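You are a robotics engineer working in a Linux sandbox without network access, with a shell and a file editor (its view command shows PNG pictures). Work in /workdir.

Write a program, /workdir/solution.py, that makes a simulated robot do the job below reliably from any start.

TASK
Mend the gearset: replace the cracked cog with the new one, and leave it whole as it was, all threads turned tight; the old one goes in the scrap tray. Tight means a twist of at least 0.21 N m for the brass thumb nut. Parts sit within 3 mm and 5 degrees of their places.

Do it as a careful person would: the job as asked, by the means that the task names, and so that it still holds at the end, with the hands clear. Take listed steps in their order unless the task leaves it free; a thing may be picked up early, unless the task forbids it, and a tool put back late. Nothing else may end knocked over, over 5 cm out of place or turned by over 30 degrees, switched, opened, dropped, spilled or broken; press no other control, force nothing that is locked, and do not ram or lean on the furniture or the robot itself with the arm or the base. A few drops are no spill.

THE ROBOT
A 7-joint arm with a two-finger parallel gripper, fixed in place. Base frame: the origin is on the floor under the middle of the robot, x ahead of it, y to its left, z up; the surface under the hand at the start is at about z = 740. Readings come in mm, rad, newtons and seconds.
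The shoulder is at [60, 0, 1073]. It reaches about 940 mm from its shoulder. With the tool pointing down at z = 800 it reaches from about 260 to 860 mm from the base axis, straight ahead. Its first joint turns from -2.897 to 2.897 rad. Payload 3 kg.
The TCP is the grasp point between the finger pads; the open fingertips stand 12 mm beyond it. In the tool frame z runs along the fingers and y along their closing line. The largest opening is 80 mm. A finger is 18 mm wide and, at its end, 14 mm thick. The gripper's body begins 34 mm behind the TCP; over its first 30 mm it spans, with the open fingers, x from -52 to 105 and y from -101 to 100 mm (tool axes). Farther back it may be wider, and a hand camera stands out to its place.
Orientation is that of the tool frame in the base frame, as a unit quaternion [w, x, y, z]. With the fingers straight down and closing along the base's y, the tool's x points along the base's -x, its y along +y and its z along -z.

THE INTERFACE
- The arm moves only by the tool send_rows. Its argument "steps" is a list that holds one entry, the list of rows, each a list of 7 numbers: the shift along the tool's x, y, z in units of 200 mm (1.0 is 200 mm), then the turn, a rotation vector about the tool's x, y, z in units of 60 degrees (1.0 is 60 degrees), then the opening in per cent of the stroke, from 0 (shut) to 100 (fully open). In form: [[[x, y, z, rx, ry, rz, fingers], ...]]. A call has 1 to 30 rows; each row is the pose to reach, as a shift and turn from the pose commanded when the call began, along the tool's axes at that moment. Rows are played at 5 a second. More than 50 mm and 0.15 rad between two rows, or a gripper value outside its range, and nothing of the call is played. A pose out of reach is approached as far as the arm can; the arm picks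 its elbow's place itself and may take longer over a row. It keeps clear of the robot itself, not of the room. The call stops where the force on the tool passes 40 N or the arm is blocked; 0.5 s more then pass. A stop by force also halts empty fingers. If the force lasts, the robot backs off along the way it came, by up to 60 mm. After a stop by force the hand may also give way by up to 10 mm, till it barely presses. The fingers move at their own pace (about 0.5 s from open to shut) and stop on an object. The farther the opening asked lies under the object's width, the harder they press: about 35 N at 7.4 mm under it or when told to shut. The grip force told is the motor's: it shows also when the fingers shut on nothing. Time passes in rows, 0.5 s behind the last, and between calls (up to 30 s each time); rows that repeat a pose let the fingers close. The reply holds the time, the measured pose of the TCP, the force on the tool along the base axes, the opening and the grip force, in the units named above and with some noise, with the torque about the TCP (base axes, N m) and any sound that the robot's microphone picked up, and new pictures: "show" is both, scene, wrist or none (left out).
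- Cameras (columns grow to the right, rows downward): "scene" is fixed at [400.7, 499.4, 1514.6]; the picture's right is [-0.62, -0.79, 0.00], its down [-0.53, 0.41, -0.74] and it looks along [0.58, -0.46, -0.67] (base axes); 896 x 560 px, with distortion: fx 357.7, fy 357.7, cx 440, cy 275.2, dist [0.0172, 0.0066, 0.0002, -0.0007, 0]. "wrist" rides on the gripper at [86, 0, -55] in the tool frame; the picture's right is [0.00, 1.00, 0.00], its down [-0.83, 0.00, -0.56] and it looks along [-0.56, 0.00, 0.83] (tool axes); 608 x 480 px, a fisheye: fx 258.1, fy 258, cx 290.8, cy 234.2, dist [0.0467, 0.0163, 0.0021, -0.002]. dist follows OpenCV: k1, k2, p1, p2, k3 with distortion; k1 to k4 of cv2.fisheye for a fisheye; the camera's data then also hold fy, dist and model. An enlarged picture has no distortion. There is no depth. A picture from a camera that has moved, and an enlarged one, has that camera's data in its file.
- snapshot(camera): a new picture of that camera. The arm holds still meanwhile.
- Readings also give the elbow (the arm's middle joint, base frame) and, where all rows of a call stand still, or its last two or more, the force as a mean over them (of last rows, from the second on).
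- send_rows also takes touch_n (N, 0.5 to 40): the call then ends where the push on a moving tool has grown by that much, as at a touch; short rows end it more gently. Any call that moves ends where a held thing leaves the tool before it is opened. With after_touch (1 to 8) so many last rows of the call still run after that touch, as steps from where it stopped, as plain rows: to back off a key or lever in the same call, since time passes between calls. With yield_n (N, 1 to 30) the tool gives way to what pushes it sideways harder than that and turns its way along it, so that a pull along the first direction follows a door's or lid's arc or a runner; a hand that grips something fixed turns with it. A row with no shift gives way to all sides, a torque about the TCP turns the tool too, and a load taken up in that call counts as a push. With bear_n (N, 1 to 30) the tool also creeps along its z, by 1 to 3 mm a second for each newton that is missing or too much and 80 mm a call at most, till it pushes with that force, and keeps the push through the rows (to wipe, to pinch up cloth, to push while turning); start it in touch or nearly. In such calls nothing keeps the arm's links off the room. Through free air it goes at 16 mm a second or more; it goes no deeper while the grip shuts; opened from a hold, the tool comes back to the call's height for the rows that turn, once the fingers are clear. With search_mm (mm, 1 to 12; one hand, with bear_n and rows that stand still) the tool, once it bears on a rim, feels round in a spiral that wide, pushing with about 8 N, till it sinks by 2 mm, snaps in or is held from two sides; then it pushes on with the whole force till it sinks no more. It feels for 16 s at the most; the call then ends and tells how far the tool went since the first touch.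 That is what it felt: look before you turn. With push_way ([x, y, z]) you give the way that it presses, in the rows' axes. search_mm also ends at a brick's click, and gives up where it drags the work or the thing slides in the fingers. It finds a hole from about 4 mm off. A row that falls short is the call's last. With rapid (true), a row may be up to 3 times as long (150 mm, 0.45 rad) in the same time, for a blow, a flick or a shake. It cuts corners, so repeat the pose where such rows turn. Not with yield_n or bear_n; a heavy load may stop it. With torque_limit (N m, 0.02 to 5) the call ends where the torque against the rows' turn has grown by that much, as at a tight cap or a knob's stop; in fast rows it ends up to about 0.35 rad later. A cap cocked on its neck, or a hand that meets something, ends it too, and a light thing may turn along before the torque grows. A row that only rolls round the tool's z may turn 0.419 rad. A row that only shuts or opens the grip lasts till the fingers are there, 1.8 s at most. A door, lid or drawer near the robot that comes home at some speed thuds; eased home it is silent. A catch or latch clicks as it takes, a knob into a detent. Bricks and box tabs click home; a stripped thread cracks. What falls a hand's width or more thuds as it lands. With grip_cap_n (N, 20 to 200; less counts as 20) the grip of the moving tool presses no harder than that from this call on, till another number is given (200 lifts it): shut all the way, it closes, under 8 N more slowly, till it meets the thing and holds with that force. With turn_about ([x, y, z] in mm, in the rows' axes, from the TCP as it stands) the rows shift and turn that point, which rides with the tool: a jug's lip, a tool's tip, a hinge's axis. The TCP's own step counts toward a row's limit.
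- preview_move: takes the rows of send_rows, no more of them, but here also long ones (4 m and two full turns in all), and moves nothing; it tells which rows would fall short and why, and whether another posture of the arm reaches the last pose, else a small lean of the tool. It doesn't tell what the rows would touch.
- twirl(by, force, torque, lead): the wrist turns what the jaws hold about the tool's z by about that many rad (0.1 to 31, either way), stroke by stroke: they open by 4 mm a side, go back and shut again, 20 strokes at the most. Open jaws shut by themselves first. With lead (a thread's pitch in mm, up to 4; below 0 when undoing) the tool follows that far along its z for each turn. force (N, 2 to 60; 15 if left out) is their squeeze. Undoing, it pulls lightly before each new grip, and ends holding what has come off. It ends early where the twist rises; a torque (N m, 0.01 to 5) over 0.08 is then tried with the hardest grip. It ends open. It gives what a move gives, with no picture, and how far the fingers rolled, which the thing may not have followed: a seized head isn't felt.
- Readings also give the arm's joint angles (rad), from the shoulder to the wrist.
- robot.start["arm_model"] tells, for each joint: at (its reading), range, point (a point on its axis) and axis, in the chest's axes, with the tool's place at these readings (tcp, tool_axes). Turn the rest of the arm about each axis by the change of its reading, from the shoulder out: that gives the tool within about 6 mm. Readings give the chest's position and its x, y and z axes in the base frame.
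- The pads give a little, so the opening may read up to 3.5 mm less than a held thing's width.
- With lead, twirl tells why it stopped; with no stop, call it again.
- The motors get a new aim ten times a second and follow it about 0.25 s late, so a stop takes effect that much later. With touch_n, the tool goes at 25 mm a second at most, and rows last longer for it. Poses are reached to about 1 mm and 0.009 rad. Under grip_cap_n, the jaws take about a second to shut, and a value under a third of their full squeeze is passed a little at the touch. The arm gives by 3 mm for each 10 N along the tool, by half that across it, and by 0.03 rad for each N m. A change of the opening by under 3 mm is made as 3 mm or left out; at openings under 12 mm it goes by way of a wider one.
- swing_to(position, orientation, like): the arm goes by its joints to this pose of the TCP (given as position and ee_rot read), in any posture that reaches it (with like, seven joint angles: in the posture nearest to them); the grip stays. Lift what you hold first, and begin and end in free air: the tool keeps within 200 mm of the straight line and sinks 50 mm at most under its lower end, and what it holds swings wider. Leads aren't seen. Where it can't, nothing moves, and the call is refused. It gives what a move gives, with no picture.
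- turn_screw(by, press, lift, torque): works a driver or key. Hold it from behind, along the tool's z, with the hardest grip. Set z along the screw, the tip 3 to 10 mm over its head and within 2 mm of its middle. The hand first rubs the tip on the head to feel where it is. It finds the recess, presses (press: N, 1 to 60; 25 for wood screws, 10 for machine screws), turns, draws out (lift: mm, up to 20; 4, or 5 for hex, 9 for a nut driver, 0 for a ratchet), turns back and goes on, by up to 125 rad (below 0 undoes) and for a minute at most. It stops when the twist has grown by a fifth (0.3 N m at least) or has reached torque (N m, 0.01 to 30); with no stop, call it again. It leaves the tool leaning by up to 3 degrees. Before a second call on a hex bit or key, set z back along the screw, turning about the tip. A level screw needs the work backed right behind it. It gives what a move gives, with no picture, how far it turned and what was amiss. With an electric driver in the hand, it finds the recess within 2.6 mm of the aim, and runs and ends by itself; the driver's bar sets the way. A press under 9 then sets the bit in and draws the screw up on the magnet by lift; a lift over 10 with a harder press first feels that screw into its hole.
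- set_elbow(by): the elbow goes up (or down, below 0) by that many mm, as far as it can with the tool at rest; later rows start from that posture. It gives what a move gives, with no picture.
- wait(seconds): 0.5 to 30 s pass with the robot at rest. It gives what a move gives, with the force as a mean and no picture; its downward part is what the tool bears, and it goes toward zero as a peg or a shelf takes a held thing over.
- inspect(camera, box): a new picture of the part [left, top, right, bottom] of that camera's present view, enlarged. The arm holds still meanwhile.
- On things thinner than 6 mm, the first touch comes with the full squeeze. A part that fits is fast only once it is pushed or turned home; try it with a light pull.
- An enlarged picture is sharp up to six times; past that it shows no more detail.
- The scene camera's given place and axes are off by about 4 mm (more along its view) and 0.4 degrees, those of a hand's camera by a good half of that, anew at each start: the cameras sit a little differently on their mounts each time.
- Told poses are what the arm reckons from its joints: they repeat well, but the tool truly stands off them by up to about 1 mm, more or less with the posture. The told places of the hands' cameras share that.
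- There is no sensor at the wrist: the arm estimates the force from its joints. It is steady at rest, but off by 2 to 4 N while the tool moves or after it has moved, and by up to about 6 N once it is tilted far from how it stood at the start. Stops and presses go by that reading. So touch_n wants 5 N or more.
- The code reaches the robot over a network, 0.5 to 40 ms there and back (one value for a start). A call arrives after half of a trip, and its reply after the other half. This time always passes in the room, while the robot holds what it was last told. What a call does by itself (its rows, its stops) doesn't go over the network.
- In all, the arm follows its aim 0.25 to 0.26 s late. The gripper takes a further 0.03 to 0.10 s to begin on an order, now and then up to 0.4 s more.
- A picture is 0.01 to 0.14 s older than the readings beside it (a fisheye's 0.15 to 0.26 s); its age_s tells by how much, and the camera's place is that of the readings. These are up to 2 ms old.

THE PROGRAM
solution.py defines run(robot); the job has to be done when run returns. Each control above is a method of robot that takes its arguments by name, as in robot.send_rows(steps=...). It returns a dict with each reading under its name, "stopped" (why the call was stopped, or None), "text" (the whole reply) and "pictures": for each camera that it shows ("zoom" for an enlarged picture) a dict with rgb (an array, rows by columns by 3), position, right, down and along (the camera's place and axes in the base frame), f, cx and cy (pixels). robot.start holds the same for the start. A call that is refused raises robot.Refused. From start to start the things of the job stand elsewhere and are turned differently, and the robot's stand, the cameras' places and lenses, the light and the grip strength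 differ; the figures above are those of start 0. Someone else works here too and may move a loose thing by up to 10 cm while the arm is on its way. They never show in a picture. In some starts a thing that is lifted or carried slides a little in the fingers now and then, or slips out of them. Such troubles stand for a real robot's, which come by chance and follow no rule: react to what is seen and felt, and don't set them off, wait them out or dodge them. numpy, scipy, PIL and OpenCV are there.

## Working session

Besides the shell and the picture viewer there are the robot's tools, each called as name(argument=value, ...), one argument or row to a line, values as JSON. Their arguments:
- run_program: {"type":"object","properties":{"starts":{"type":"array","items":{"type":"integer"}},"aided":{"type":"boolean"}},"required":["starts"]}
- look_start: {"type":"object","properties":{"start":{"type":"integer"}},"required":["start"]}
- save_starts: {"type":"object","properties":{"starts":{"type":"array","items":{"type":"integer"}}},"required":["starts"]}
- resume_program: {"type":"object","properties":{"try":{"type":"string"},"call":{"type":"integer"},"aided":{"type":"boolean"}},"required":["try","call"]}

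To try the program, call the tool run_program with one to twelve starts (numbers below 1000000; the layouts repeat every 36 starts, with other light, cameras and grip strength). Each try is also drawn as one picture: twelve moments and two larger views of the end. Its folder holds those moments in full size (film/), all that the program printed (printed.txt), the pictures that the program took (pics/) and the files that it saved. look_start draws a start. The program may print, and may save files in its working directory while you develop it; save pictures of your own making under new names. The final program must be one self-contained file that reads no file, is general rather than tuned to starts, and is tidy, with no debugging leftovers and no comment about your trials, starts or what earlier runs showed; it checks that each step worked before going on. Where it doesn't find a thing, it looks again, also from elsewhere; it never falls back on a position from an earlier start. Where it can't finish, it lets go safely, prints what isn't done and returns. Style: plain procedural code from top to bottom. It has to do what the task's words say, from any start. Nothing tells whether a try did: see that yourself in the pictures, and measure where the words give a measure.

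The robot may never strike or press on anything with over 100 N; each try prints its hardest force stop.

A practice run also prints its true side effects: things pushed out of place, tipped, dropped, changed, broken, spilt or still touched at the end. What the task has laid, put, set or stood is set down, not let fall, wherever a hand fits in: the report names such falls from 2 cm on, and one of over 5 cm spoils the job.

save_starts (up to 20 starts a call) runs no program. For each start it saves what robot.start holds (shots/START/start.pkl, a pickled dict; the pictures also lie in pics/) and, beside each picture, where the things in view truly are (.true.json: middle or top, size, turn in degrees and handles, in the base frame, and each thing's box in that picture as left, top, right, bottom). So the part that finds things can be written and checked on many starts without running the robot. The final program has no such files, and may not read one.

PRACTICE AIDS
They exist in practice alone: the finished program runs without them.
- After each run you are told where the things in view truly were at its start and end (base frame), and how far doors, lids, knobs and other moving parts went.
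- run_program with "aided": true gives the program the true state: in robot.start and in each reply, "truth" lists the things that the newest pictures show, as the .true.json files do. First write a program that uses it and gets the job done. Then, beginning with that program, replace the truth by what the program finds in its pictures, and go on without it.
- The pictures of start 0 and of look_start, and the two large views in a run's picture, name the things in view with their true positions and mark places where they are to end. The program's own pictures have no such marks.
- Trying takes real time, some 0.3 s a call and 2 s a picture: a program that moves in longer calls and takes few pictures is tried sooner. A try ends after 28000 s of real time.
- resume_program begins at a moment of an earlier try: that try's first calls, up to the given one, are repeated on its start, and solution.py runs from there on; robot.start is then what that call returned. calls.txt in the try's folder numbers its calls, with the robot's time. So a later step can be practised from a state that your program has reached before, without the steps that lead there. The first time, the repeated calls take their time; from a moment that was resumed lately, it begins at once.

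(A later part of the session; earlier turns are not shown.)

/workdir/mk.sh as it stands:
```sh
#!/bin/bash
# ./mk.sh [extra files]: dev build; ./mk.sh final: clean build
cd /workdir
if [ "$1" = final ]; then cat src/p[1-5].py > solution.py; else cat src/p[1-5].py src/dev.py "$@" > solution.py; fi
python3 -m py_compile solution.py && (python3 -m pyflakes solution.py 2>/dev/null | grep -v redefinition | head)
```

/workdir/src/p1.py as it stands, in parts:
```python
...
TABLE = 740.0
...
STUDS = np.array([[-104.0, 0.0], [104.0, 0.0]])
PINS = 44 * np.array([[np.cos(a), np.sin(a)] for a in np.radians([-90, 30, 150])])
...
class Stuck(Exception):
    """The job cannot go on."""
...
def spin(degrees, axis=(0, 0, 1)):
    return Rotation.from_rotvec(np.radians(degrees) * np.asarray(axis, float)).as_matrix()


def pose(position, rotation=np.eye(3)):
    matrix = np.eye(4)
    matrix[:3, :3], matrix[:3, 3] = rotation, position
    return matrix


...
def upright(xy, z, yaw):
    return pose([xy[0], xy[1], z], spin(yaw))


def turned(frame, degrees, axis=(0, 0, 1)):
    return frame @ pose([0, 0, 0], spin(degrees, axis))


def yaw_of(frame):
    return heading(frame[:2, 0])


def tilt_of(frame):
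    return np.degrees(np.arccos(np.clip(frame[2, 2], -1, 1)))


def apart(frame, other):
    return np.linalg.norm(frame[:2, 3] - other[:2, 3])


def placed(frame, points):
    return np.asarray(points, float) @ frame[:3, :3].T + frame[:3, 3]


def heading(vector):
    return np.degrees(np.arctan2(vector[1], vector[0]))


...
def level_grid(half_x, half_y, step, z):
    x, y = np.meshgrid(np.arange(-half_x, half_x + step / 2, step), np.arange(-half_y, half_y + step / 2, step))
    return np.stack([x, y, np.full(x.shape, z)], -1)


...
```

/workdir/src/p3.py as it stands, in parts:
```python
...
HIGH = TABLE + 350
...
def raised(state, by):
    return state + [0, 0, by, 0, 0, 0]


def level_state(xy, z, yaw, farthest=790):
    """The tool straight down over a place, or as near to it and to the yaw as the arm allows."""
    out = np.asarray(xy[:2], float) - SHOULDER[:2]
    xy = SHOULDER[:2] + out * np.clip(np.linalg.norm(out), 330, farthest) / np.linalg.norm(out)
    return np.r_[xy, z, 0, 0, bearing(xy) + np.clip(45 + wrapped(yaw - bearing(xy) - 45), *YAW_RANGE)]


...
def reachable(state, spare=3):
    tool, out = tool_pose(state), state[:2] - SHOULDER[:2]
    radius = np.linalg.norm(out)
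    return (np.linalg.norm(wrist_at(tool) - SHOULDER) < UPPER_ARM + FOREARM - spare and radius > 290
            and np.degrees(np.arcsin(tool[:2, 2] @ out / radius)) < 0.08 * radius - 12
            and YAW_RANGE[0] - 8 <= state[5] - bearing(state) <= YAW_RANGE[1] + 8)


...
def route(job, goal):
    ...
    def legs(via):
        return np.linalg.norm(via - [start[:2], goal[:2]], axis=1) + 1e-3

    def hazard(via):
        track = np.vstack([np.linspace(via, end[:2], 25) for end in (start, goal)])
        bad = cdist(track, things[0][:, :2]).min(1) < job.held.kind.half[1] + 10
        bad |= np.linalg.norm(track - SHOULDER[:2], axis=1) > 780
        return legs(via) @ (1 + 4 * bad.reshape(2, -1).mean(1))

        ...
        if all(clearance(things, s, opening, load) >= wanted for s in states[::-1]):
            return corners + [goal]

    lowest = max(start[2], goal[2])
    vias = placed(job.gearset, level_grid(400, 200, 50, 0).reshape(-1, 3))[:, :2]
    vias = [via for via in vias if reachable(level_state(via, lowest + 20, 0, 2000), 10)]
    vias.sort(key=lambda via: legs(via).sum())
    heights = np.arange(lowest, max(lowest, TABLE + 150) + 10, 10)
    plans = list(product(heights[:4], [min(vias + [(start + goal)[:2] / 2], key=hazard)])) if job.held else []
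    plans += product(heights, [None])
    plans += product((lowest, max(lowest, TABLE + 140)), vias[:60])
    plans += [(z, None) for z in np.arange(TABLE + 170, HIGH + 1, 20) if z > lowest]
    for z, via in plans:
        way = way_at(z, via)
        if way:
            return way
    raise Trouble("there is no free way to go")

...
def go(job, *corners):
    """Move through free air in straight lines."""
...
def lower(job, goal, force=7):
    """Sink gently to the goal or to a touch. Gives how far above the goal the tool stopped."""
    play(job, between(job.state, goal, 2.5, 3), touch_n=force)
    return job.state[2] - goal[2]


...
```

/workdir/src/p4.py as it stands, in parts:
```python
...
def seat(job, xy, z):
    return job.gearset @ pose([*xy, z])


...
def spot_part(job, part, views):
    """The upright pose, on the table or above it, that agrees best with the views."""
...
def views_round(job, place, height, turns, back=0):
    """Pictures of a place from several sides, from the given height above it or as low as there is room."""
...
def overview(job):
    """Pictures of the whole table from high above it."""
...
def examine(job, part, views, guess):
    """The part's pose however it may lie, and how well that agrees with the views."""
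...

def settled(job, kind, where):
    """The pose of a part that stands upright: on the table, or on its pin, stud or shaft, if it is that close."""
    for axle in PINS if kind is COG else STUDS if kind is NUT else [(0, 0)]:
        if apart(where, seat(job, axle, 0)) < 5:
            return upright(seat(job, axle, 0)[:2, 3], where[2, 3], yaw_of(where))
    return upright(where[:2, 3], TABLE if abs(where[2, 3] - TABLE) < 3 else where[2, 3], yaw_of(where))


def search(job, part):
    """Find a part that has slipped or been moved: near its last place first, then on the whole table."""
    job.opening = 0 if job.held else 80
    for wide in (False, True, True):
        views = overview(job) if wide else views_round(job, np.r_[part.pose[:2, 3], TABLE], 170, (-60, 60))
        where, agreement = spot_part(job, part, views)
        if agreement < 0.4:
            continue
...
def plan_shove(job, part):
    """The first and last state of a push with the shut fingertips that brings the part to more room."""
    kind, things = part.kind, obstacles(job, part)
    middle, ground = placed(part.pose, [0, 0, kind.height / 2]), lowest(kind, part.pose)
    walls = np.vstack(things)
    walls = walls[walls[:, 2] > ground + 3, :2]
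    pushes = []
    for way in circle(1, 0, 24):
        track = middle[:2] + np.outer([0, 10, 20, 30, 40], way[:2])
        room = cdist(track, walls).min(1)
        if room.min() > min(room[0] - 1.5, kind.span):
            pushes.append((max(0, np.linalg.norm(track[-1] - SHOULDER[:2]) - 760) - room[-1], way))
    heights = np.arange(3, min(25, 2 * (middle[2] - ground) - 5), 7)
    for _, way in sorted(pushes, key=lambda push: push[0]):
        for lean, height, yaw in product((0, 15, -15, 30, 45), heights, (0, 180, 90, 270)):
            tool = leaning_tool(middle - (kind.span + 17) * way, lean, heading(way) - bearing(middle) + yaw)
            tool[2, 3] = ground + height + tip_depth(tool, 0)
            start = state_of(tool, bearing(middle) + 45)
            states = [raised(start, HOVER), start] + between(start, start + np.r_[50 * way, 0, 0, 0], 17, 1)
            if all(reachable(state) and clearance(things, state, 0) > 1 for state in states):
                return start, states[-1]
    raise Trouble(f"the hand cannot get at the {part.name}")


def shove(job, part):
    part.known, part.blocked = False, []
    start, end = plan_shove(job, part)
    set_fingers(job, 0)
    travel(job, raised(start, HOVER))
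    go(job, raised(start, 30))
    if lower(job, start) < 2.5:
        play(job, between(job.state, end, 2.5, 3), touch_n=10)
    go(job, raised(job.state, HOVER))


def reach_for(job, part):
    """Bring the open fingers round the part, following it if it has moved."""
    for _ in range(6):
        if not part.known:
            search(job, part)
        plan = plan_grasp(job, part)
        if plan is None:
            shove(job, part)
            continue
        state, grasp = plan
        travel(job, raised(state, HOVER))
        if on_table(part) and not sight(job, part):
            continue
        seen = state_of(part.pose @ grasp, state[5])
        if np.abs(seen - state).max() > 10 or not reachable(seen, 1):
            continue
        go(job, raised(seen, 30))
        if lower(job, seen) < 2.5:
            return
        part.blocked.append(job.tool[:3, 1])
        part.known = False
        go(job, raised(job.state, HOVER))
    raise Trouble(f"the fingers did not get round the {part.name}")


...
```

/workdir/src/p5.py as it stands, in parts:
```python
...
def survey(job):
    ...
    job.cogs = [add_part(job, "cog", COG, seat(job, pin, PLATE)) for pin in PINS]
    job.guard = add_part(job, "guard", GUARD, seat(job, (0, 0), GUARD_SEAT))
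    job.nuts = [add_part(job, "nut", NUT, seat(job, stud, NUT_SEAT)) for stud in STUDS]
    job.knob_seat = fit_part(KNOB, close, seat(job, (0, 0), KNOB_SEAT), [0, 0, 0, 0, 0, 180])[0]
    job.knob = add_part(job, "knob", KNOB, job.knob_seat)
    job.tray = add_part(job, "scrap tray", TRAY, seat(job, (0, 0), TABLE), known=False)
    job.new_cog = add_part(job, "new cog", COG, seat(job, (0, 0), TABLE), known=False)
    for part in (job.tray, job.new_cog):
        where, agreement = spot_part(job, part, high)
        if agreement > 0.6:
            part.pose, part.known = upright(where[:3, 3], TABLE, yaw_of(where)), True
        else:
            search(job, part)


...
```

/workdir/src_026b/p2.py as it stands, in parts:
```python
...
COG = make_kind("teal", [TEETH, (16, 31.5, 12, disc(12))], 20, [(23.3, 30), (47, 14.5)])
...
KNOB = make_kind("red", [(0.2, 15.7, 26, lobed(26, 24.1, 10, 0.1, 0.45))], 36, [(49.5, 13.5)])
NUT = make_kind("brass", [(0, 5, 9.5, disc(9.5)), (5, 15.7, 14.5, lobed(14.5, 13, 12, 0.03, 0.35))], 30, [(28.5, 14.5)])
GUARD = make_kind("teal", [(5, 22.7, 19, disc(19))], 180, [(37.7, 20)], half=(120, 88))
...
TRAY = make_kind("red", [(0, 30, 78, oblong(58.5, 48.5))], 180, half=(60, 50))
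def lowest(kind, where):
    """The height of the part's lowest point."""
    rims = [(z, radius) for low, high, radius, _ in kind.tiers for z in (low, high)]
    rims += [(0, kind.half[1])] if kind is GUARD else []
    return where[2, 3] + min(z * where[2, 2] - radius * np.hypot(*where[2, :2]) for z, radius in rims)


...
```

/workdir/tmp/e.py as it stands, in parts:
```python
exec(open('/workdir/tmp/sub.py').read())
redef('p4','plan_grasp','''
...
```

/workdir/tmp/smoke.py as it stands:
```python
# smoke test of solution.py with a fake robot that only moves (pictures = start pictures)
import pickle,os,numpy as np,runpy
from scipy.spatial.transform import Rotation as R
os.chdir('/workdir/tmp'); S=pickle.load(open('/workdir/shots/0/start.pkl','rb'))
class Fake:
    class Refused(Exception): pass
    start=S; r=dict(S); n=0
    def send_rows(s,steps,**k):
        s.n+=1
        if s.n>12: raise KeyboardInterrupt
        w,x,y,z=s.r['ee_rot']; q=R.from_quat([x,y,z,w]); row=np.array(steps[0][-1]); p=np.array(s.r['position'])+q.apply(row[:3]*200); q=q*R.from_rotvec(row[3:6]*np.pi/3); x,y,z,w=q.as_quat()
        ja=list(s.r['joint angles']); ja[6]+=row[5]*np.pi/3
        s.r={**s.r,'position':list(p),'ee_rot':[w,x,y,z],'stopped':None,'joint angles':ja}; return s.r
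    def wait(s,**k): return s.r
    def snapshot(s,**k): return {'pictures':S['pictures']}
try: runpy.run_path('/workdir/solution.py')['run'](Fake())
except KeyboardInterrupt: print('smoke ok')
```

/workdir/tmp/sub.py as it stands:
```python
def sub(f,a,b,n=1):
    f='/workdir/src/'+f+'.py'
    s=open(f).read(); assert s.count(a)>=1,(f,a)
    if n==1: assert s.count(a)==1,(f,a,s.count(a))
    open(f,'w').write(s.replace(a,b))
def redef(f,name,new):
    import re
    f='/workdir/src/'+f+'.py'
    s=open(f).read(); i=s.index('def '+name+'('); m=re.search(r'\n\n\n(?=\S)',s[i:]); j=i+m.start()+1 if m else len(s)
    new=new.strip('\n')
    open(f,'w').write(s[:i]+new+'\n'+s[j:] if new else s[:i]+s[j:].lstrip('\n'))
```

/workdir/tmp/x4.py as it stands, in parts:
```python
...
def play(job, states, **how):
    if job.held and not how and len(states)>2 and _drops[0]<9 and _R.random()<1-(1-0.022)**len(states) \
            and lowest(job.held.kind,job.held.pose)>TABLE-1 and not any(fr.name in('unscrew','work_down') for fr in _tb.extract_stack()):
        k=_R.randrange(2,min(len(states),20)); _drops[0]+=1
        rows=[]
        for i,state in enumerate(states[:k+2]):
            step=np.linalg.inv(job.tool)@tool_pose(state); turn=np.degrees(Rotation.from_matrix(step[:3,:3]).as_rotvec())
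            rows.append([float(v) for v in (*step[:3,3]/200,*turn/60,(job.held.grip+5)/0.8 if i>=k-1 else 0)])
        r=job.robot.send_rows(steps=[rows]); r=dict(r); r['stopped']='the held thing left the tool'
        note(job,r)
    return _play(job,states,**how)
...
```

run_program(
  starts=[106,109,116,124,134,135,138,139,145],
  aided=true,
)

```text
start 106: the program ran to its end; ended at 1075 s after 276 calls; force stops 0; side effects: none; picture: runs/031_start106/film.png
truly, at the start (base frame, mm): ring gear middle [452.0, 658.0, 762.0], turned -45.0 degrees; sun gear middle [452.0, 658.0, 792.0], turned -45.0 degrees; cog middle [349.0, 450.0, 756.0], turned 84.0 degrees; cog middle [495.0, 646.0, 770.0], turned -15.0 degrees; cog middle [441.0, 700.0, 770.0], turned 105.0 degrees; clear guard middle [452.0, 658.0, 801.0], turned -45.0 degrees; brass thumb nut middle [379.0, 731.0, 803.0], turned -45.0 degrees; brass thumb nut middle [526.0, 584.0, 803.0], turned -45.0 degrees; red hand knob middle [452.0, 658.0, 823.0], turned -45.0 degrees; cracked cog middle [421.0, 627.0, 770.0], turned -135.0 degrees; scrap tray top [722.0, 410.0, 744.0], turned -84.0 degrees
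truly, at the end (base frame, mm): ring gear middle [453.0, 658.0, 762.0], turned -45.0 degrees; sun gear middle [452.0, 658.0, 793.0], turned -44.0 degrees; cog middle [421.0, 627.0, 770.0], turned 123.0 degrees; cog middle [495.0, 646.0, 770.0], turned -15.0 degrees; cog middle [441.0, 700.0, 770.0], turned 105.0 degrees; clear guard middle [452.0, 659.0, 801.0], turned 135.0 degrees; brass thumb nut middle [379.0, 731.0, 803.0], turned -132.0 degrees; brass thumb nut middle [526.0, 584.0, 803.0], turned 137.0 degrees; red hand knob middle [452.0, 658.0, 823.0], turned -44.0 degrees; cracked cog middle [723.0, 410.0, 760.0], turned 139.0 degrees; scrap tray top [722.0, 410.0, 744.0], turned -84.0 degrees; leaflet middle [669.0, 809.0, 873.0], turned -44.0 degrees
The gearset is mended and the cracked cog is in the scrap tray.
drops 1
calls 276 sim 1075.0

start 109: the program ran to its end; ended at 2546 s after 999 calls; force stops 3, the hardest at 40 N; side effects: none; picture: runs/031_start109/film.png
truly, at the start (base frame, mm): ring gear middle [685.0, 145.0, 762.0], turned -90.0 degrees; sun gear middle [685.0, 145.0, 792.0], turned -90.0 degrees; cog middle [776.0, 357.0, 756.0], turned 156.0 degrees; cog middle [707.0, 107.0, 770.0], turned -60.0 degrees; cog middle [707.0, 183.0, 770.0], turned 60.0 degrees; clear guard middle [685.0, 145.0, 801.0], turned -90.0 degrees; brass thumb nut middle [685.0, 249.0, 803.0], turned -90.0 degrees; brass thumb nut middle [685.0, 41.0, 803.0], turned -90.0 degrees; red hand knob middle [685.0, 145.0, 823.0], turned -90.0 degrees; cracked cog middle [641.0, 145.0, 770.0], turned 180.0 degrees; scrap tray top [703.0, -60.0, 744.0], turned -96.0 degrees; scrap tray middle [703.0, -60.0, 755.0], turned -96.0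 degrees
truly, at the end (base frame, mm): ring gear middle [686.0, 145.0, 762.0], turned -90.0 degrees; sun gear middle [685.0, 145.0, 792.0], turned -89.0 degrees; cog middle [641.0, 145.0, 770.0], turned 118.0 degrees; cog middle [707.0, 107.0, 770.0], turned -60.0 degrees; cog middle [707.0, 183.0, 770.0], turned 60.0 degrees; clear guard middle [684.0, 145.0, 801.0], turned 90.0 degrees; brass thumb nut middle [685.0, 249.0, 803.0], turned 33.0 degrees; brass thumb nut middle [685.0, 41.0, 803.0], turned -22.0 degrees; red hand knob middle [685.0, 145.0, 823.0], turned -91.0 degrees; cracked cog middle [704.0, -61.0, 760.0], turned 133.0 degrees; scrap tray top [703.0, -60.0, 744.0], turned -96.0 degrees; leaflet middle [930.0, 124.0, 873.0], turned -89.0 degrees; scrap tray middle [703.0, -60.0, 755.0], turned -96.0 degrees
Again: the fingers did not get round the guard.
Again: the arm fell short of its aim (stopped in row 2: the force on the tool passed its limit at 40 N (the readings are from after the stop); the commanded pose is now the measured one).
Again: the fingers did not get round the guard.
Again: the arm fell short of its aim (stopped in row 2: the force on the tool passed its limit at 40 N (the readings are from after the stop); the commanded pose is now the measured one).
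Again: the fingers did not get round the guard.
Again: the arm fell short of its aim (stopped in row 2: the force on the tool passed its limit at 40 N (the readings are from after the stop); the commanded pose is now the measured one).
The gearset is mended and the cracked cog is in the scrap tray.
drops 9
calls 999 sim 2545.7

start 116: the program ran to its end; ended at 1617 s after 505 calls; force stops 0; side effects: none; picture: runs/031_start116/film.png
truly, at the start (base frame, mm): ring gear middle [608.0, 332.0, 762.0], turned 135.0 degrees; sun gear middle [608.0, 332.0, 792.0], turned 135.0 degrees; cog middle [831.0, 192.0, 756.0], turned -45.0 degrees; cog middle [566.0, 344.0, 770.0], turned 165.0 degrees; cog middle [620.0, 290.0, 770.0], turned -75.0 degrees; clear guard middle [608.0, 332.0, 801.0], turned 135.0 degrees; brass thumb nut middle [682.0, 259.0, 803.0], turned 135.0 degrees; brass thumb nut middle [535.0, 406.0, 803.0], turned 135.0 degrees; red hand knob middle [608.0, 332.0, 823.0], turned 135.0 degrees; cracked cog middle [639.0, 363.0, 770.0], turned 45.0 degrees; scrap tray top [288.0, 429.0, 744.0], turned 98.0 degrees; leaflet middle [455.0, 134.0, 873.0], turned 137.0 degrees; scrap tray middle [288.0, 429.0, 755.0], turned 98.0 degrees
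truly, at the end (base frame, mm): ring gear middle [609.0, 332.0, 762.0], turned 135.0 degrees; sun gear middle [608.0, 332.0, 792.0], turned 136.0 degrees; cog middle [640.0, 363.0, 770.0], turned -57.0 degrees; cog middle [566.0, 344.0, 770.0], turned 165.0 degrees; cog middle [620.0, 290.0, 770.0], turned -75.0 degrees; clear guard middle [609.0, 332.0, 801.0], turned 135.0 degrees; brass thumb nut middle [682.0, 259.0, 803.0], turned 51.0 degrees; brass thumb nut middle [535.0, 406.0, 803.0], turned -100.0 degrees; red hand knob middle [608.0, 332.0, 823.0], turned 64.0 degrees; cracked cog middle [285.0, 428.0, 760.0], turned 122.0 degrees; scrap tray top [288.0, 429.0, 744.0], turned 98.0 degrees; leaflet middle [455.0, 134.0, 873.0], turned 137.0 degrees
The gearset is mended and the cracked cog is in the scrap tray.
drops 9
calls 505 sim 1617.2

start 124: the program ran to its end; ended at 884 s after 242 calls; force stops 0; side effects: none; picture: runs/031_start124/film.png
truly, at the start (base frame, mm): ring gear middle [295.0, 665.0, 762.0], turned -180.0 degrees; sun gear middle [295.0, 665.0, 792.0], turned -180.0 degrees; cog middle [561.0, 549.0, 756.0], turned 18.0 degrees; cog middle [257.0, 643.0, 770.0], turned -150.0 degrees; cog middle [333.0, 643.0, 770.0], turned -30.0 degrees; clear guard middle [295.0, 665.0, 801.0], turned -180.0 degrees; brass thumb nut middle [399.0, 665.0, 803.0], turned -180.0 degrees; brass thumb nut middle [191.0, 665.0, 803.0], turned -180.0 degrees; red hand knob middle [295.0, 665.0, 823.0], turned -180.0 degrees; cracked cog middle [295.0, 709.0, 770.0], turned 90.0 degrees; scrap tray top [65.0, 637.0, 744.0], turned -148.0 degrees; scrap tray middle [65.0, 637.0, 755.0], turned -148.0 degrees; leaflet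 middle [286.0, 436.0, 873.0], turned -179.0 degrees
truly, at the end (base frame, mm): ring gear middle [295.0, 665.0, 762.0], turned -180.0 degrees; sun gear middle [295.0, 665.0, 792.0], turned -180.0 degrees; cog middle [561.0, 549.0, 756.0], turned 18.0 degrees; cog middle [257.0, 643.0, 770.0], turned -150.0 degrees; cog middle [333.0, 643.0, 770.0], turned -30.0 degrees; clear guard middle [295.0, 665.0, 801.0], turned -180.0 degrees; brass thumb nut middle [103.0, 626.0, 754.0], turned 48.0 degrees; brass thumb nut middle [191.0, 665.0, 803.0], turned -180.0 degrees; red hand knob middle [-72.0, 707.0, 748.0], turned -138.0 degrees; cracked cog middle [295.0, 709.0, 770.0], turned 90.0 degrees; scrap tray top [27.0, 626.0, 744.0], turned -166.0 degrees; scrap tray middle [27.0, 626.0, 755.0], turned -166.0 degrees; leaflet middle [286.0, 436.0, 873.0], turned -179.0 degrees
Again: the hand cannot get at the nut.
Again: the hand cannot get at the nut.
Again: the hand cannot get at the nut.
Again: the hand cannot get at the nut.
Again: the hand cannot get at the nut.
Again: the hand cannot get at the nut.
Again: the hand cannot get at the nut.
Again: the hand cannot get at the nut.
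Again: the hand cannot get at the nut.
Stopped: a step went wrong too often. Not done: undo the first nut; undo the second nut; lift off the guard; tell which cog is cracked; put the cracked cog in the scrap tray; fit the new cog; put the guard back; tighten the first nut; tighten the second nut; press the knob on.
drops 2
calls 242 sim 883.5

start 134: the program ran to its end; ended at 1338 s after 393 calls; force stops 0; side effects: none; picture: runs/031_start134/film.png
truly, at the start (base frame, mm): ring gear middle [382.0, 658.0, 762.0], turned -45.0 degrees; sun gear middle [382.0, 658.0, 792.0], turned -45.0 degrees; cog middle [145.0, 823.0, 756.0], turned -105.0 degrees; cog middle [424.0, 646.0, 770.0], turned -15.0 degrees; cog middle [370.0, 700.0, 770.0], turned 105.0 degrees; clear guard middle [382.0, 658.0, 801.0], turned -45.0 degrees; brass thumb nut middle [308.0, 731.0, 803.0], turned -45.0 degrees; brass thumb nut middle [455.0, 584.0, 803.0], turned -45.0 degrees; red hand knob middle [382.0, 658.0, 823.0], turned -45.0 degrees; cracked cog middle [351.0, 626.0, 770.0], turned -135.0 degrees; scrap tray top [653.0, 431.0, 744.0], turned -29.0 degrees
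truly, at the end (base frame, mm): ring gear middle [381.0, 658.0, 762.0], turned -46.0 degrees; sun gear middle [382.0, 658.0, 792.0], turned -44.0 degrees; cog middle [351.0, 627.0, 770.0], turned 2.0 degrees; cog middle [424.0, 646.0, 770.0], turned -16.0 degrees; cog middle [370.0, 700.0, 770.0], turned 104.0 degrees; clear guard middle [382.0, 658.0, 801.0], turned -45.0 degrees; brass thumb nut middle [308.0, 731.0, 803.0], turned -8.0 degrees; brass thumb nut middle [455.0, 584.0, 803.0], turned -37.0 degrees; red hand knob middle [382.0, 658.0, 823.0], turned -44.0 degrees; cracked cog middle [653.0, 431.0, 760.0], turned 82.0 degrees; scrap tray top [653.0, 431.0, 744.0], turned -29.0 degrees; leaflet middle [513.0, 869.0, 873.0], turned -47.0 degrees
The gearset is mended and the cracked cog is in the scrap tray.
drops 5
calls 393 sim 1338.2

start 135: the program ran to its end; ended at 1685 s after 545 calls; force stops 0; side effects: none; picture: runs/031_start135/film.png
truly, at the start (base frame, mm): ring gear middle [346.0, 693.0, 762.0], turned -45.0 degrees; sun gear middle [346.0, 693.0, 792.0], turned -45.0 degrees; cog middle [166.0, 803.0, 756.0], turned -5.0 degrees; cog middle [389.0, 682.0, 770.0], turned -15.0 degrees; cog middle [335.0, 736.0, 770.0], turned 105.0 degrees; clear guard middle [346.0, 693.0, 801.0], turned -45.0 degrees; brass thumb nut middle [273.0, 767.0, 803.0], turned -45.0 degrees; brass thumb nut middle [420.0, 620.0, 803.0], turned -45.0 degrees; red hand knob middle [346.0, 693.0, 823.0], turned -45.0 degrees; cracked cog middle [315.0, 662.0, 770.0], turned -135.0 degrees; scrap tray top [565.0, 502.0, 744.0], turned -50.0 degrees
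truly, at the end (base frame, mm): ring gear middle [346.0, 693.0, 762.0], turned -45.0 degrees; sun gear middle [346.0, 693.0, 793.0], turned -46.0 degrees; cog middle [315.0, 662.0, 770.0], turned -172.0 degrees; cog middle [389.0, 682.0, 770.0], turned -15.0 degrees; cog middle [335.0, 736.0, 770.0], turned 105.0 degrees; clear guard middle [346.0, 694.0, 801.0], turned -45.0 degrees; brass thumb nut middle [273.0, 767.0, 803.0], turned -40.0 degrees; brass thumb nut middle [420.0, 620.0, 803.0], turned 143.0 degrees; red hand knob middle [346.0, 693.0, 823.0], turned -47.0 degrees; cracked cog middle [566.0, 503.0, 760.0], turned 178.0 degrees; scrap tray top [565.0, 502.0, 744.0], turned -50.0 degrees; leaflet middle [446.0, 910.0, 873.0], turned -48.0 degrees; scrap tray middle [565.0, 502.0, 755.0], turned -50.0 degrees
The gearset is mended and the cracked cog is in the scrap tray.
drops 7
calls 545 sim 1684.6

start 138: the program ran to its end; ended at 1290 s after 373 calls; force stops 0; side effects: none; picture: runs/031_start138/film.png
truly, at the start (base frame, mm): ring gear middle [685.0, 245.0, 762.0], turned -90.0 degrees; sun gear middle [685.0, 245.0, 792.0], turned -90.0 degrees; cog middle [700.0, 450.0, 756.0], turned 73.0 degrees; cog middle [707.0, 207.0, 770.0], turned -60.0 degrees; cog middle [707.0, 283.0, 770.0], turned 60.0 degrees; clear guard middle [685.0, 245.0, 801.0], turned -90.0 degrees; brass thumb nut middle [685.0, 349.0, 803.0], turned -90.0 degrees; brass thumb nut middle [685.0, 141.0, 803.0], turned -90.0 degrees; red hand knob middle [685.0, 245.0, 823.0], turned -90.0 degrees; cracked cog middle [641.0, 245.0, 770.0], turned 180.0 degrees; scrap tray top [780.0, 4.0, 744.0], turned -108.0 degrees
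truly, at the end (base frame, mm): ring gear middle [684.0, 244.0, 762.0], turned -90.0 degrees; sun gear middle [686.0, 245.0, 792.0], turned -92.0 degrees; cog middle [641.0, 245.0, 770.0], turned 20.0 degrees; cog middle [707.0, 206.0, 770.0], turned -61.0 degrees; cog middle [707.0, 283.0, 770.0], turned 62.0 degrees; clear guard middle [685.0, 245.0, 801.0], turned -90.0 degrees; brass thumb nut middle [685.0, 349.0, 803.0], turned 7.0 degrees; brass thumb nut middle [685.0, 141.0, 803.0], turned -16.0 degrees; red hand knob middle [686.0, 245.0, 823.0], turned -98.0 degrees; cracked cog middle [782.0, 3.0, 760.0], turned 163.0 degrees; scrap tray top [780.0, 4.0, 744.0], turned -108.0 degrees; leaflet middle [907.0, 316.0, 873.0], turned -86.0 degrees; scrap tray middle [780.0, 4.0, 755.0], turned -108.0 degrees
The gearset is mended and the cracked cog is in the scrap tray.
drops 5
calls 373 sim 1290.1

start 139: the program ran to its end; ended at 1420 s after 422 calls; force stops 0; side effects: none; picture: runs/031_start139/film.png
truly, at the start (base frame, mm): ring gear middle [453.0, 658.0, 762.0], turned -45.0 degrees; sun gear middle [453.0, 658.0, 792.0], turned -45.0 degrees; cog middle [269.0, 712.0, 756.0], turned 68.0 degrees; cog middle [495.0, 646.0, 770.0], turned -15.0 degrees; cog middle [441.0, 700.0, 770.0], turned 105.0 degrees; clear guard middle [453.0, 658.0, 801.0], turned -45.0 degrees; brass thumb nut middle [379.0, 731.0, 803.0], turned -45.0 degrees; brass thumb nut middle [526.0, 584.0, 803.0], turned -45.0 degrees; red hand knob middle [453.0, 658.0, 823.0], turned -45.0 degrees; cracked cog middle [421.0, 626.0, 770.0], turned -135.0 degrees; scrap tray top [605.0, 478.0, 744.0], turned -31.0 degrees; scrap tray middle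 [605.0, 478.0, 755.0], turned -31.0 degrees
truly, at the end (base frame, mm): ring gear middle [453.0, 658.0, 762.0], turned -45.0 degrees; sun gear middle [453.0, 658.0, 792.0], turned -45.0 degrees; cog middle [422.0, 627.0, 770.0], turned 65.0 degrees; cog middle [495.0, 646.0, 770.0], turned -15.0 degrees; cog middle [441.0, 700.0, 770.0], turned 105.0 degrees; clear guard middle [453.0, 658.0, 801.0], turned -45.0 degrees; brass thumb nut middle [379.0, 731.0, 803.0], turned -129.0 degrees; brass thumb nut middle [526.0, 584.0, 803.0], turned -126.0 degrees; red hand knob middle [453.0, 658.0, 823.0], turned -46.0 degrees; cracked cog middle [613.0, 475.0, 760.0], turned -167.0 degrees; scrap tray top [612.0, 475.0, 744.0], turned -30.0 degrees; scrap tray middle [612.0, 475.0, 755.0], turned -30.0 degrees; leaflet middle [629.0, 832.0, 873.0], turned -46.0 degrees
The gearset is mended and the cracked cog is in the scrap tray.
drops 5
calls 422 sim 1419.7

start 145: the program ran to its end; ended at 1257 s after 355 calls; force stops 0; side effects: none; picture: runs/031_start145/film.png
truly, at the start (base frame, mm): ring gear middle [685.0, 145.0, 762.0], turned -90.0 degrees; sun gear middle [685.0, 145.0, 792.0], turned -90.0 degrees; cog middle [776.0, 357.0, 756.0], turned 156.0 degrees; cog middle [707.0, 107.0, 770.0], turned -60.0 degrees; cog middle [707.0, 183.0, 770.0], turned 60.0 degrees; clear guard middle [685.0, 145.0, 801.0], turned -90.0 degrees; brass thumb nut middle [685.0, 249.0, 803.0], turned -90.0 degrees; brass thumb nut middle [685.0, 41.0, 803.0], turned -90.0 degrees; red hand knob middle [685.0, 145.0, 823.0], turned -90.0 degrees; cracked cog middle [641.0, 145.0, 770.0], turned -180.0 degrees; scrap tray top [703.0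, -59.0, 744.0], turned -96.0 degrees
truly, at the end (base frame, mm): ring gear middle [685.0, 145.0, 762.0], turned -90.0 degrees; sun gear middle [685.0, 145.0, 792.0], turned -91.0 degrees; cog middle [641.0, 145.0, 770.0], turned 100.0 degrees; cog middle [707.0, 107.0, 770.0], turned -60.0 degrees; cog middle [707.0, 183.0, 770.0], turned 60.0 degrees; clear guard middle [685.0, 145.0, 801.0], turned -90.0 degrees; brass thumb nut middle [685.0, 249.0, 803.0], turned -116.0 degrees; brass thumb nut middle [685.0, 41.0, 803.0], turned -85.0 degrees; red hand knob middle [685.0, 145.0, 823.0], turned -89.0 degrees; cracked cog middle [704.0, -59.0, 760.0], turned 131.0 degrees; scrap tray top [703.0, -59.0, 744.0], turned -96.0 degrees; leaflet middle [930.0, 124.0, 873.0], turned -89.0 degrees; scrap tray middle [703.0, -59.0, 755.0], turned -96.0 degrees
The gearset is mended and the cracked cog is in the scrap tray.
drops 5
calls 355 sim 1257.5
```

```bash
cd /workdir; cat > tmp/lg.sh <<'EOF'
#!/bin/bash
# lg.sh run from to [width] [nfit]: compact log (runs of fit lines collapsed to the last nfit)
sed -n "$2,$3p" /workdir/runs/$1/log.txt | grep -v "snapshot$" | sed 's/F \[[^]]*\] Mz[-0-9.]*//; s/dev\[[^]]*\]//; s/arm[-0-9]*\/[-0-9]*//; s/q\[[^]]*\]//; s/stopped in row//; s/  */ /g' | grep -v "views_round>travel" | awk -v K=${5:-1} '/^ fit/{b[n++]=$0;next}{for(i=(n>K?n-K:0);i<n;i++)print b[i];n=0;print}END{for(i=(n>K?n-K:0);i<n;i++)print b[i]}' | cut -c1-${4:-140}
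EOF
grep -n "PRINT" runs/031_start109/log.txt | cut -c1-60 | tr '\n' ';'; n=$(grep -n "did not get round the guard" runs/031_start109/log.txt | head -1 | cut -d: -f1); m=$(head -$n runs/031_start109/log.txt | grep -n "left the fingers" | tail -1 | cut -d: -f1); tmp/lg.sh 031_start109 $((m-2)) $((m+62))
```

```text
33:PRINT Again: the knob left the fingers.;114:PRINT Again: the nut left the fingers.;138:PRINT Again: the guard left the fingers.;264:PRINT Again: the fingers did not get round the guard.;328:PRINT Again: the arm fell short of its aim (stopped in r;455:PRINT Again: the fingers did not get round the guard.;519:PRINT Again: the arm fell short of its aim (stopped in r;646:PRINT Again: the fingers did not get round the guard.;711:PRINT Again: the arm fell short of its aim (stopped in r;775:PRINT Again: the new cog left the fingers.;826:PRINT Again: the new cog left the fingers.;877:PRINT Again: the new cog left the fingers.;1047:PRINT Again: the knob left the fingers.;1074:PRINT Again: the knob left the fingers.;1102:PRINT Again: the knob left the fingers.;1139:PRINT The gearset is mended and the cracked cog is in t;#119 t570 take>lift 9 [684. 145.4 859.6 0. -0.3 180. ] w37.7 g37 
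#120 t572 hover_over>travel 6 [565.5 145.9 869.7 -0. -0.1 176.2] w42.7 
PRINT Again: the guard left the fingers.
#121 t573 back_off>set_fingers 1 [565.8 146. 869.7 0. -0. 175.6] w54.7 
#122 t574 back_off 2 [566.1 146. 876.4 0. -0. 175.6] w54.7 
 fit GUARD x3 [538.7 130.8 757.4] tilt21/149 yaw-95.4 a=0.92 0.8s err[-0.8 1. 0.2] dyaw-6.4 tilt11
 ears -95.39 -> -170.37 True
#138 t605 reach_for>travel 8 [532.9 134.6 825.5 -10.6 -18. 179.2] w53.8 
#139 t606 take>reach_for 2 [532.9 134.9 806.2 -10.7 -17.9 178.7] w53.8 
#140 t609 reach_for>lower 13 {'touch_n': 7} [532.6 134.3 780.7 -10.7 -17.7 178.7] w53.6 13: the force on the tool changed by as much as was 
#141 t611 take>reach_for 3 [532.6 134.4 831.2 -10.7 -17.9 178.7] w53.8 
 fit GUARD x3 [539.2 135.4 757.5] tilt22/-154 yaw-171.7 a=0.92 1.0s err[-0.8 0.5 0.1] dyaw-82.7 tilt11
 ears -171.66 -> -179.76 True
#157 t643 reach_for>travel 8 [532.3 131.4 825.8 10. -20. 146.3] w53.8 
#158 t644 take>reach_for 2 [532.2 132.1 805.4 9.8 -20.3 146.3] w53.8 
#159 t647 reach_for>lower 12 {'touch_n': 7} [532.8 132.3 782. 10. -20. 146.7] w53.8 12: the force on the tool changed by as much as was aske
#160 t648 take>reach_for 3 [532.6 132.2 831.1 10.1 -20. 146.7] w53.8 
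 fit GUARD x3 [538.7 133.1 757.4] tilt21/177 yaw-179.5 a=0.93 0.9s err[-0.4 0.3 0.1] dyaw89.5 tilt11
 ears -179.53 -> 91.18 True
#177 t682 reach_for>travel 8 [531.8 133.9 825.8 -0.8 -21.4 117.1] w53.8 
#178 t683 take>reach_for 2 [531.4 133.4 806.4 -1.2 -20.8 116.6] w53.8 
#179 t687 reach_for>lower 13 {'touch_n': 7} [531.4 133.5 779.8 -1.4 -20.9 117. ] w53.8 13: the force on the tool changed by as much as was a
```

```bash
cd /workdir && tmp/lg.sh 031_start109 318 329 170; echo; n=$(grep -n "left the fingers" runs/031_start106/log.txt | head -1 | cut -d: -f1); tmp/lg.sh 031_start106 $((n-2)) $((n+32)) | head -20; grep -n "ears" runs/031_start106/log.txt | tr '\n' ';'
```

```text
 fit GUARD x3 [537.3 132.4 757.3] tilt22/177 yaw179.5 a=0.93 0.9s err[0. 0.5 0. ] dyaw88.5 tilt11
 ears 179.55 -> 91.06 True
#297 t913 shove>set_fingers 1 [545.2 104. 886.2 0. -0. 115.8] w0.0 g29 
#298 t918 shove>travel 22 [571.6 132.4 789.7 0. 0.3 -1.4] w0.0 g28 
#299 t918 reach_for>shove 2 [571.8 133. 782.9 0. 0.1 -1.1] w0.0 2: the force on the tool passed its limit at 40 N (the readings are from af
PRINT Again: the arm fell short of its aim ( 2: the force on the tool passed its limit at 40 N (the readings are from after the stop); the commanded pose is now the measu
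#300 t920 back_off>set_fingers 1 [571.8 133. 783. 0.1 0.1 -1.1] w12.0 

#87 t502 take>lift 9 [453. 657.5 859.1 -0.3 0. 225.2] w37.8 g37 
#88 t505 hover_over>travel 10 [275.4 552.8 868.6 0.3 -0.2 225.5] w42.8 
PRINT Again: the guard left the fingers.
#89 t506 back_off>set_fingers 1 [275.3 552.7 868.4 0.3 -0.2 225.5] w54.8 
#90 t507 back_off 2 [275. 553. 876.1 0.3 -0.2 225.5] w54.8 
 fit GUARD x3 [330.5 584. 757.8] tilt22/-167 yaw-46.6 a=0.94 1.2s err[ 0.3 -0. -0.5] dyaw-1.6 tilt11
 ears -46.61 -> -80.60 True
#106 t538 reach_for>travel 9 [323.3 581.8 826.1 5.2 -21.8 223.6] w53.8 
#107 t539 take>reach_for 2 [322.8 583. 806.6 4.9 -21. 223. ] w53.8 
#108 t542 reach_for>lower 13 {'touch_n': 7} [323.5 582.9 779.3 5.2 -21.1 223.4] w53.8 13: the force on the tool changed by as much as was as
#109 t544 take>reach_for 3 [323.1 581.7 828.8 5.2 -21.1 223.4] w53.8 
 fit GUARD x2 [324.8 583.1 755.4] tilt0/0 yaw-80.6 a=0.90 0.4s err[-0.2 0.1 -1.1] dyaw-35.6 tilt11
1:#1 t1 survey>find_gearset 2  [ 199.4  382.8 1089.6    0.    -0.     0. ] F [-0.8 -1.1 -0.2] Mz-0.17 w80.0 q[1.2,-0.4,0.0] dev[1.0, 3.0] ;2:#2 t4 survey>find_gearset 10  [ 413.2  592.9 1090.3   -0.    -0.2   59.2] F [-1.7 -0.5  0.6] Mz0.02 w80.0 q[1.1,0.4,-0.1] dev[2.0, 4.0] ;103:    ears -46.61 -> -80.60 True;123:    ears -79.27 -> -156.36 True;138:    ears -148.49 -> 137.28 True;179:    ears 137.28 -> 137.10 True;280:PRINT The gearset is mended and the cracked cog is in the scrap tray.;
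```

```bash
cd /workdir && n=$(grep -n "cannot get at" runs/031_start124/log.txt | head -1 | cut -d: -f1); m=$(head -$n runs/031_start124/log.txt | grep -n "left the fingers" | tail -1 | cut -d: -f1); tmp/lg.sh 031_start124 $((m-2)) $n 130 | head -50
```

```text
#66 t316 stand_on_table>unscrew 5 {'touch_n': 12} [400.3 665.7 834.3 0.2 -0.3 242.8] w28.1 g36 
#67 t324 hover_over>travel 14 [112.3 647.4 864.8 0.1 -0.1 242.1] w33.1 
PRINT Again: the nut left the fingers.
#68 t325 back_off>set_fingers 1 [112. 647.4 865. 0.1 -0.1 242.3] w45.1 
#69 t326 back_off 2 [112. 647.3 875.6 0.1 -0.1 242.3] w45.1 
 fit NUT x3 [103.8 627.9 763.6] tilt165/-88 yaw-105.9 a=0.87 1.1s err[ 0.9 -0.3 1.9] dyaw-3.9 tilt90
PRINT Again: the hand cannot get at the nut.
```

```bash
cd /workdir && grep -B1 "cannot get at" runs/031_start124/log.txt | grep fit | cut -c1-120 | head -5; cat > tmp/ed.py <<'EOF'
exec(open('/workdir/tmp/sub.py').read())
redef('p4','settled','''
def settled(job, kind, where):
    """A measured pose put right by what is possible: the guard's wide rim stays above the table, and a part
    that is all but upright stands on the table, or on its pin, stud or shaft, if it is that close."""
    if kind is KNOB and tilt_of(where) > 90:
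        where = turned(where @ pose([0, 0, KNOB.height]), 180, (1, 0, 0))
    while kind is GUARD and tilt_of(where) > 2 and lowest(kind, where) < TABLE:
        where = pose(where[:3, 3], spin(-1, spin(heading(where[:2, 2]))[:, 1]) @ where[:3, :3])
    if tilt_of(where) >= 10:
        return where
    for axle in PINS if kind is COG else STUDS if kind is NUT else [(0, 0)]:
        if apart(where, seat(job, axle, 0)) < 5:
            return upright(seat(job, axle, 0)[:2, 3], where[2, 3], yaw_of(where))
    return upright(where[:2, 3], TABLE if abs(where[2, 3] - TABLE) < 3 else where[2, 3], yaw_of(where))
''')
redef('p4','search','''
def spot_on_table(job, part, views):
    """Learn from the views where a part stands on the table. Gives whether they show it."""
    where, agreement = spot_part(job, part, views)
    if agreement > 0.6:
        part.pose, part.known = upright(where[:3, 3], TABLE, yaw_of(where)), True
    return agreement > 0.6


def search(job, part):
    """Find a part that has slipped or been moved: near its last place first, then on the whole table."""
    job.opening = 0 if job.held else 80
    for wide in (False, True, True):
        views = overview(job) if wide else views_round(job, np.r_[part.pose[:2, 3], TABLE], 170, (-60, 60))
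        where, agreement = spot_part(job, part, views)
        if agreement < 0.4:
            continue
        part.pose = where
        if part is not job.tray and apart(where, job.tray.pose) < 160:
            spot_on_table(job, job.tray, views)
        turns, part.skew = np.array([-60, 60, 180]) - part.skew, (part.skew + 40) % 120
        views = views_round(job, where[:3, 3], 80 + 50 * (part.kind in (GUARD, TRAY)), turns, 30)
        where, agreement = examine(job, part, views, where)
        if agreement > 0.65:
            part.pose, part.known = settled(job, part.kind, where), True
            return
    raise Stuck(f"the {part.name} cannot be found")
''')
sub('p5','''        where, agreement = spot_part(job, part, high)
        if agreement > 0.6:
            part.pose, part.known = upright(where[:3, 3], TABLE, yaw_of(where)), True
        else:
            search(job, part)
''','''        if not spot_on_table(job, part, high):
            search(job, part)
''')
sub('p4','''    heights = np.arange(3, min(25, 2 * (middle[2] - ground) - 5), 7)
''','''    heights = [] if kind is GUARD else np.arange(3, min(25, 2 * (middle[2] - ground) - 5), 7)
''')
sub('p4','''    go(job, raised(start, 30))
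    if lower(job, start) < 2.5:''','''    if lower(job, start) < 2.5:''')
sub('p4','''        if lower(job, seen) < 2.5:
            return
''','''        short = lower(job, seen)
        if short < 6:
            if short > 2:
                go(job, raised(job.state, 1))
            return
''')
sub('p3','''    plans = list(product(heights[:4], [min(vias + [(start + goal)[:2] / 2], key=hazard)])) if job.held else []
''','''    plans = []
    if job.held:
        safest = sorted(((hazard(via), via) for via in vias + [(start + goal)[:2] / 2]), key=lambda way: way[0])[:12]
        plans = [(z, via) for z, (_, via) in sorted(product(heights, safest), key=lambda p: (p[0] - TABLE) * p[1][0])]
''')
EOF
python3 tmp/ed.py; sed -n '/^def route/,/^# ----/p' src/p3.py | tail -24
```

```text
    fit NUT x3 [103.8 627.9 763.6] tilt165/-88 yaw-105.9 a=0.87 1.1s err[ 0.9 -0.3  1.9] dyaw-3.9 tilt90
    fit NUT x3 [ 97.3 632.4 753.7] tilt89/-45 yaw-134.4 a=0.93 0.9s err[-0.   0.7 -0.2] dyaw-2.4 tilt90
    fit NUT x3 [ 98.5 621.4 749.6] tilt49/43 yaw-149.4 a=0.83 1.3s err[-0.1 -0.5  0.8] dyaw12.6 tilt90
    fit NUT x3 [107.4 622.7 763.1] tilt154/141 yaw30.7 a=0.88 1.0s err[ 1.7 -1.1  1.9] dyaw12.7 tilt90
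    fit NUT x3 [ 97.6 632.2 754. ] tilt91/-45 yaw45.6 a=0.94 1.1s err[ 0.3  0.6 -0.2] dyaw-2.4 tilt90
        states = [corners[0]] + [s for a, b in zip(corners, corners[1:]) for s in between(a, b, 12, 10)]
        if all(clearance(things, s, opening, load) >= wanted for s in states[::-1]):
            return corners + [goal]

    lowest = max(start[2], goal[2])
    vias = placed(job.gearset, level_grid(400, 200, 50, 0).reshape(-1, 3))[:, :2]
    vias = [via for via in vias if reachable(level_state(via, lowest + 20, 0, 2000), 10)]
    vias.sort(key=lambda via: legs(via).sum())
    heights = np.arange(lowest, max(lowest, TABLE + 150) + 10, 10)
    plans = []
    if job.held:
        safest = sorted(((hazard(via), via) for via in vias + [(start + goal)[:2] / 2]), key=lambda way: way[0])[:12]
        plans = [(z, via) for z, (_, via) in sorted(product(heights, safest), key=lambda p: (p[0] - TABLE) * p[1][0])]
    plans += product(heights, [None])
    plans += product((lowest, max(lowest, TABLE + 140)), vias[:60])
    plans += [(z, None) for z in np.arange(TABLE + 170, HIGH + 1, 20) if z > lowest]
    for z, via in plans:
        way = way_at(z, via)
        if way:
            return way
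    raise Trouble("there is no free way to go")


# ---------------------------------------------------------------- moving
```

```bash
cd /workdir && cat > tmp/ed.py <<'EOF'
exec(open('/workdir/tmp/sub.py').read())
s=open('/workdir/src/p3.py').read(); i=s.index('    lowest = max(start[2], goal[2])'); j=s.index('    for z, via in plans:')
s=s[:i]+'''    floor = max(start[2], goal[2])
    heights = np.arange(floor, max(floor, TABLE + 150) + 10, 10)
    vias = placed(job.gearset, level_grid(400, 200, 50, 0).reshape(-1, 3))[:, :2]
    vias = [via for via in vias if reachable(level_state(via, floor + 20, 0, 2000), 10)]
    plans = []
    if job.held:
        plans += product(heights, sorted(vias + [(start + goal)[:2] / 2], key=hazard)[:12])
        plans.sort(key=lambda plan: (plan[0] - TABLE) * hazard(plan[1]))
    plans += product(heights, [None])
    plans += product((floor, max(floor, TABLE + 140)), sorted(vias, key=lambda via: legs(via).sum())[:60])
    plans += [(z, None) for z in np.arange(TABLE + 170, HIGH + 1, 20) if z > floor]
'''+s[j:]
open('/workdir/src/p3.py','w').write(s)
EOF
python3 tmp/ed.py; ./mk.sh; python3 tmp/t15.py | tail -7; cat tmp/s1.py | head -40
```

```text
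26 [(0.1, 840), (0.1, 840), (0.1, 840), (0.1, 840)]
34 [(0.0, 840), (0.0, 840), (0.0, 840), (0.0, 840)]
16 [(0.0, 840), (0.1, 840), (0.1, 840), (0.1, 840)]
8 [(0.1, 840), (0.1, 840), (0.1, 840), (0.1, 840)]
1 [(0.1, 840), (0.1, 840), (0.1, 840), (0.1, 840)]
21 [(0.0, 840), (0.0, 840), (0.0, 840), (0.0, 840)]
[640.86 145.62 751.47] 5.836964255185002 0.8391424437721952
import re,glob,sys
for d in sorted(glob.glob('/workdir/runs/02[134]_*')+sum([glob.glob(f'/workdir/runs/{a}_*') for a in sys.argv[1:]],[])):
    L=open(d+'/log.txt').read().split('\n')
    w=lambda x:(x+20)%20-10
    ph=[w(float(re.search(r'dyaw([-\d.]+)',l).group(1))) for i,l in enumerate(L) if 'fit COG x1' in l and re.search(r' 754\. ?\]',l) and 'dyaw' in l][:3]
    for i,l in enumerate(L):
        if 'put_on>bring_to' in l and 'COG/held' in L[i-1] and 'dyaw' in L[i-1]:
            t=[x for x in L[:i] if 'fit COG x1' in x and re.search(r' 740\. ?\]',x)][-1]
            g=lambda x:round(w(float(re.search(r'dyaw([-\d.]+)',x).group(1))),1)
            z=lambda x:re.search(r'\[ *[-\d.]+ +[-\d.]+ +([\d.]+)',x).group(1)
            n=0
            for x in L[i+2:]:
                if 'work_down' in x and 'bear' in x: n+=1
                if 'let_go' in x or 'PRINT' in x: break
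            print(d[-11:],'phase',[round(p,1) for p in ph],'table',g(t),'held',g(L[i-1]),'hang',z(L[i-1]),re.search(r'err\[[^]]*\]',L[i-1]).group(0),'z',z(L[i+1]),'rocks',n)
```

```bash
cd /workdir && sed -e 's/_R.random()<1-(1-0.022)\*\*len(states)/_R.random()<1-(1-_rate(job))**len(states)/' tmp/x4.py > tmp/x6.py && cat >> tmp/x6.py <<'EOF'
_count={}
def _rate(job):
    k=(job.held.name,job.old_cog is job.held if hasattr(job,'old_cog') else 0,getattr(job,'old_cog',None) is None)
    near=apart(job.held.pose,job.gearset)<200
    return 0.0 if job.held.kind in (NUT,KNOB) else (0.09 if near else 0.04)*(_count.get(k,0)<2)
_note6=note
def note(job,reply):
    h=job.held
    try: return _note6(job,reply)
    except Trouble:
        k=(h.name,job.old_cog is h if hasattr(job,'old_cog') else 0,getattr(job,'old_cog',None) is None); _count[k]=_count.get(k,0)+1; raise
def screw_on(job,*a): raise Stuck('enough')
EOF
./mk.sh tmp/x6.py; python3 tmp/smoke.py
```

```text
smoke ok
```

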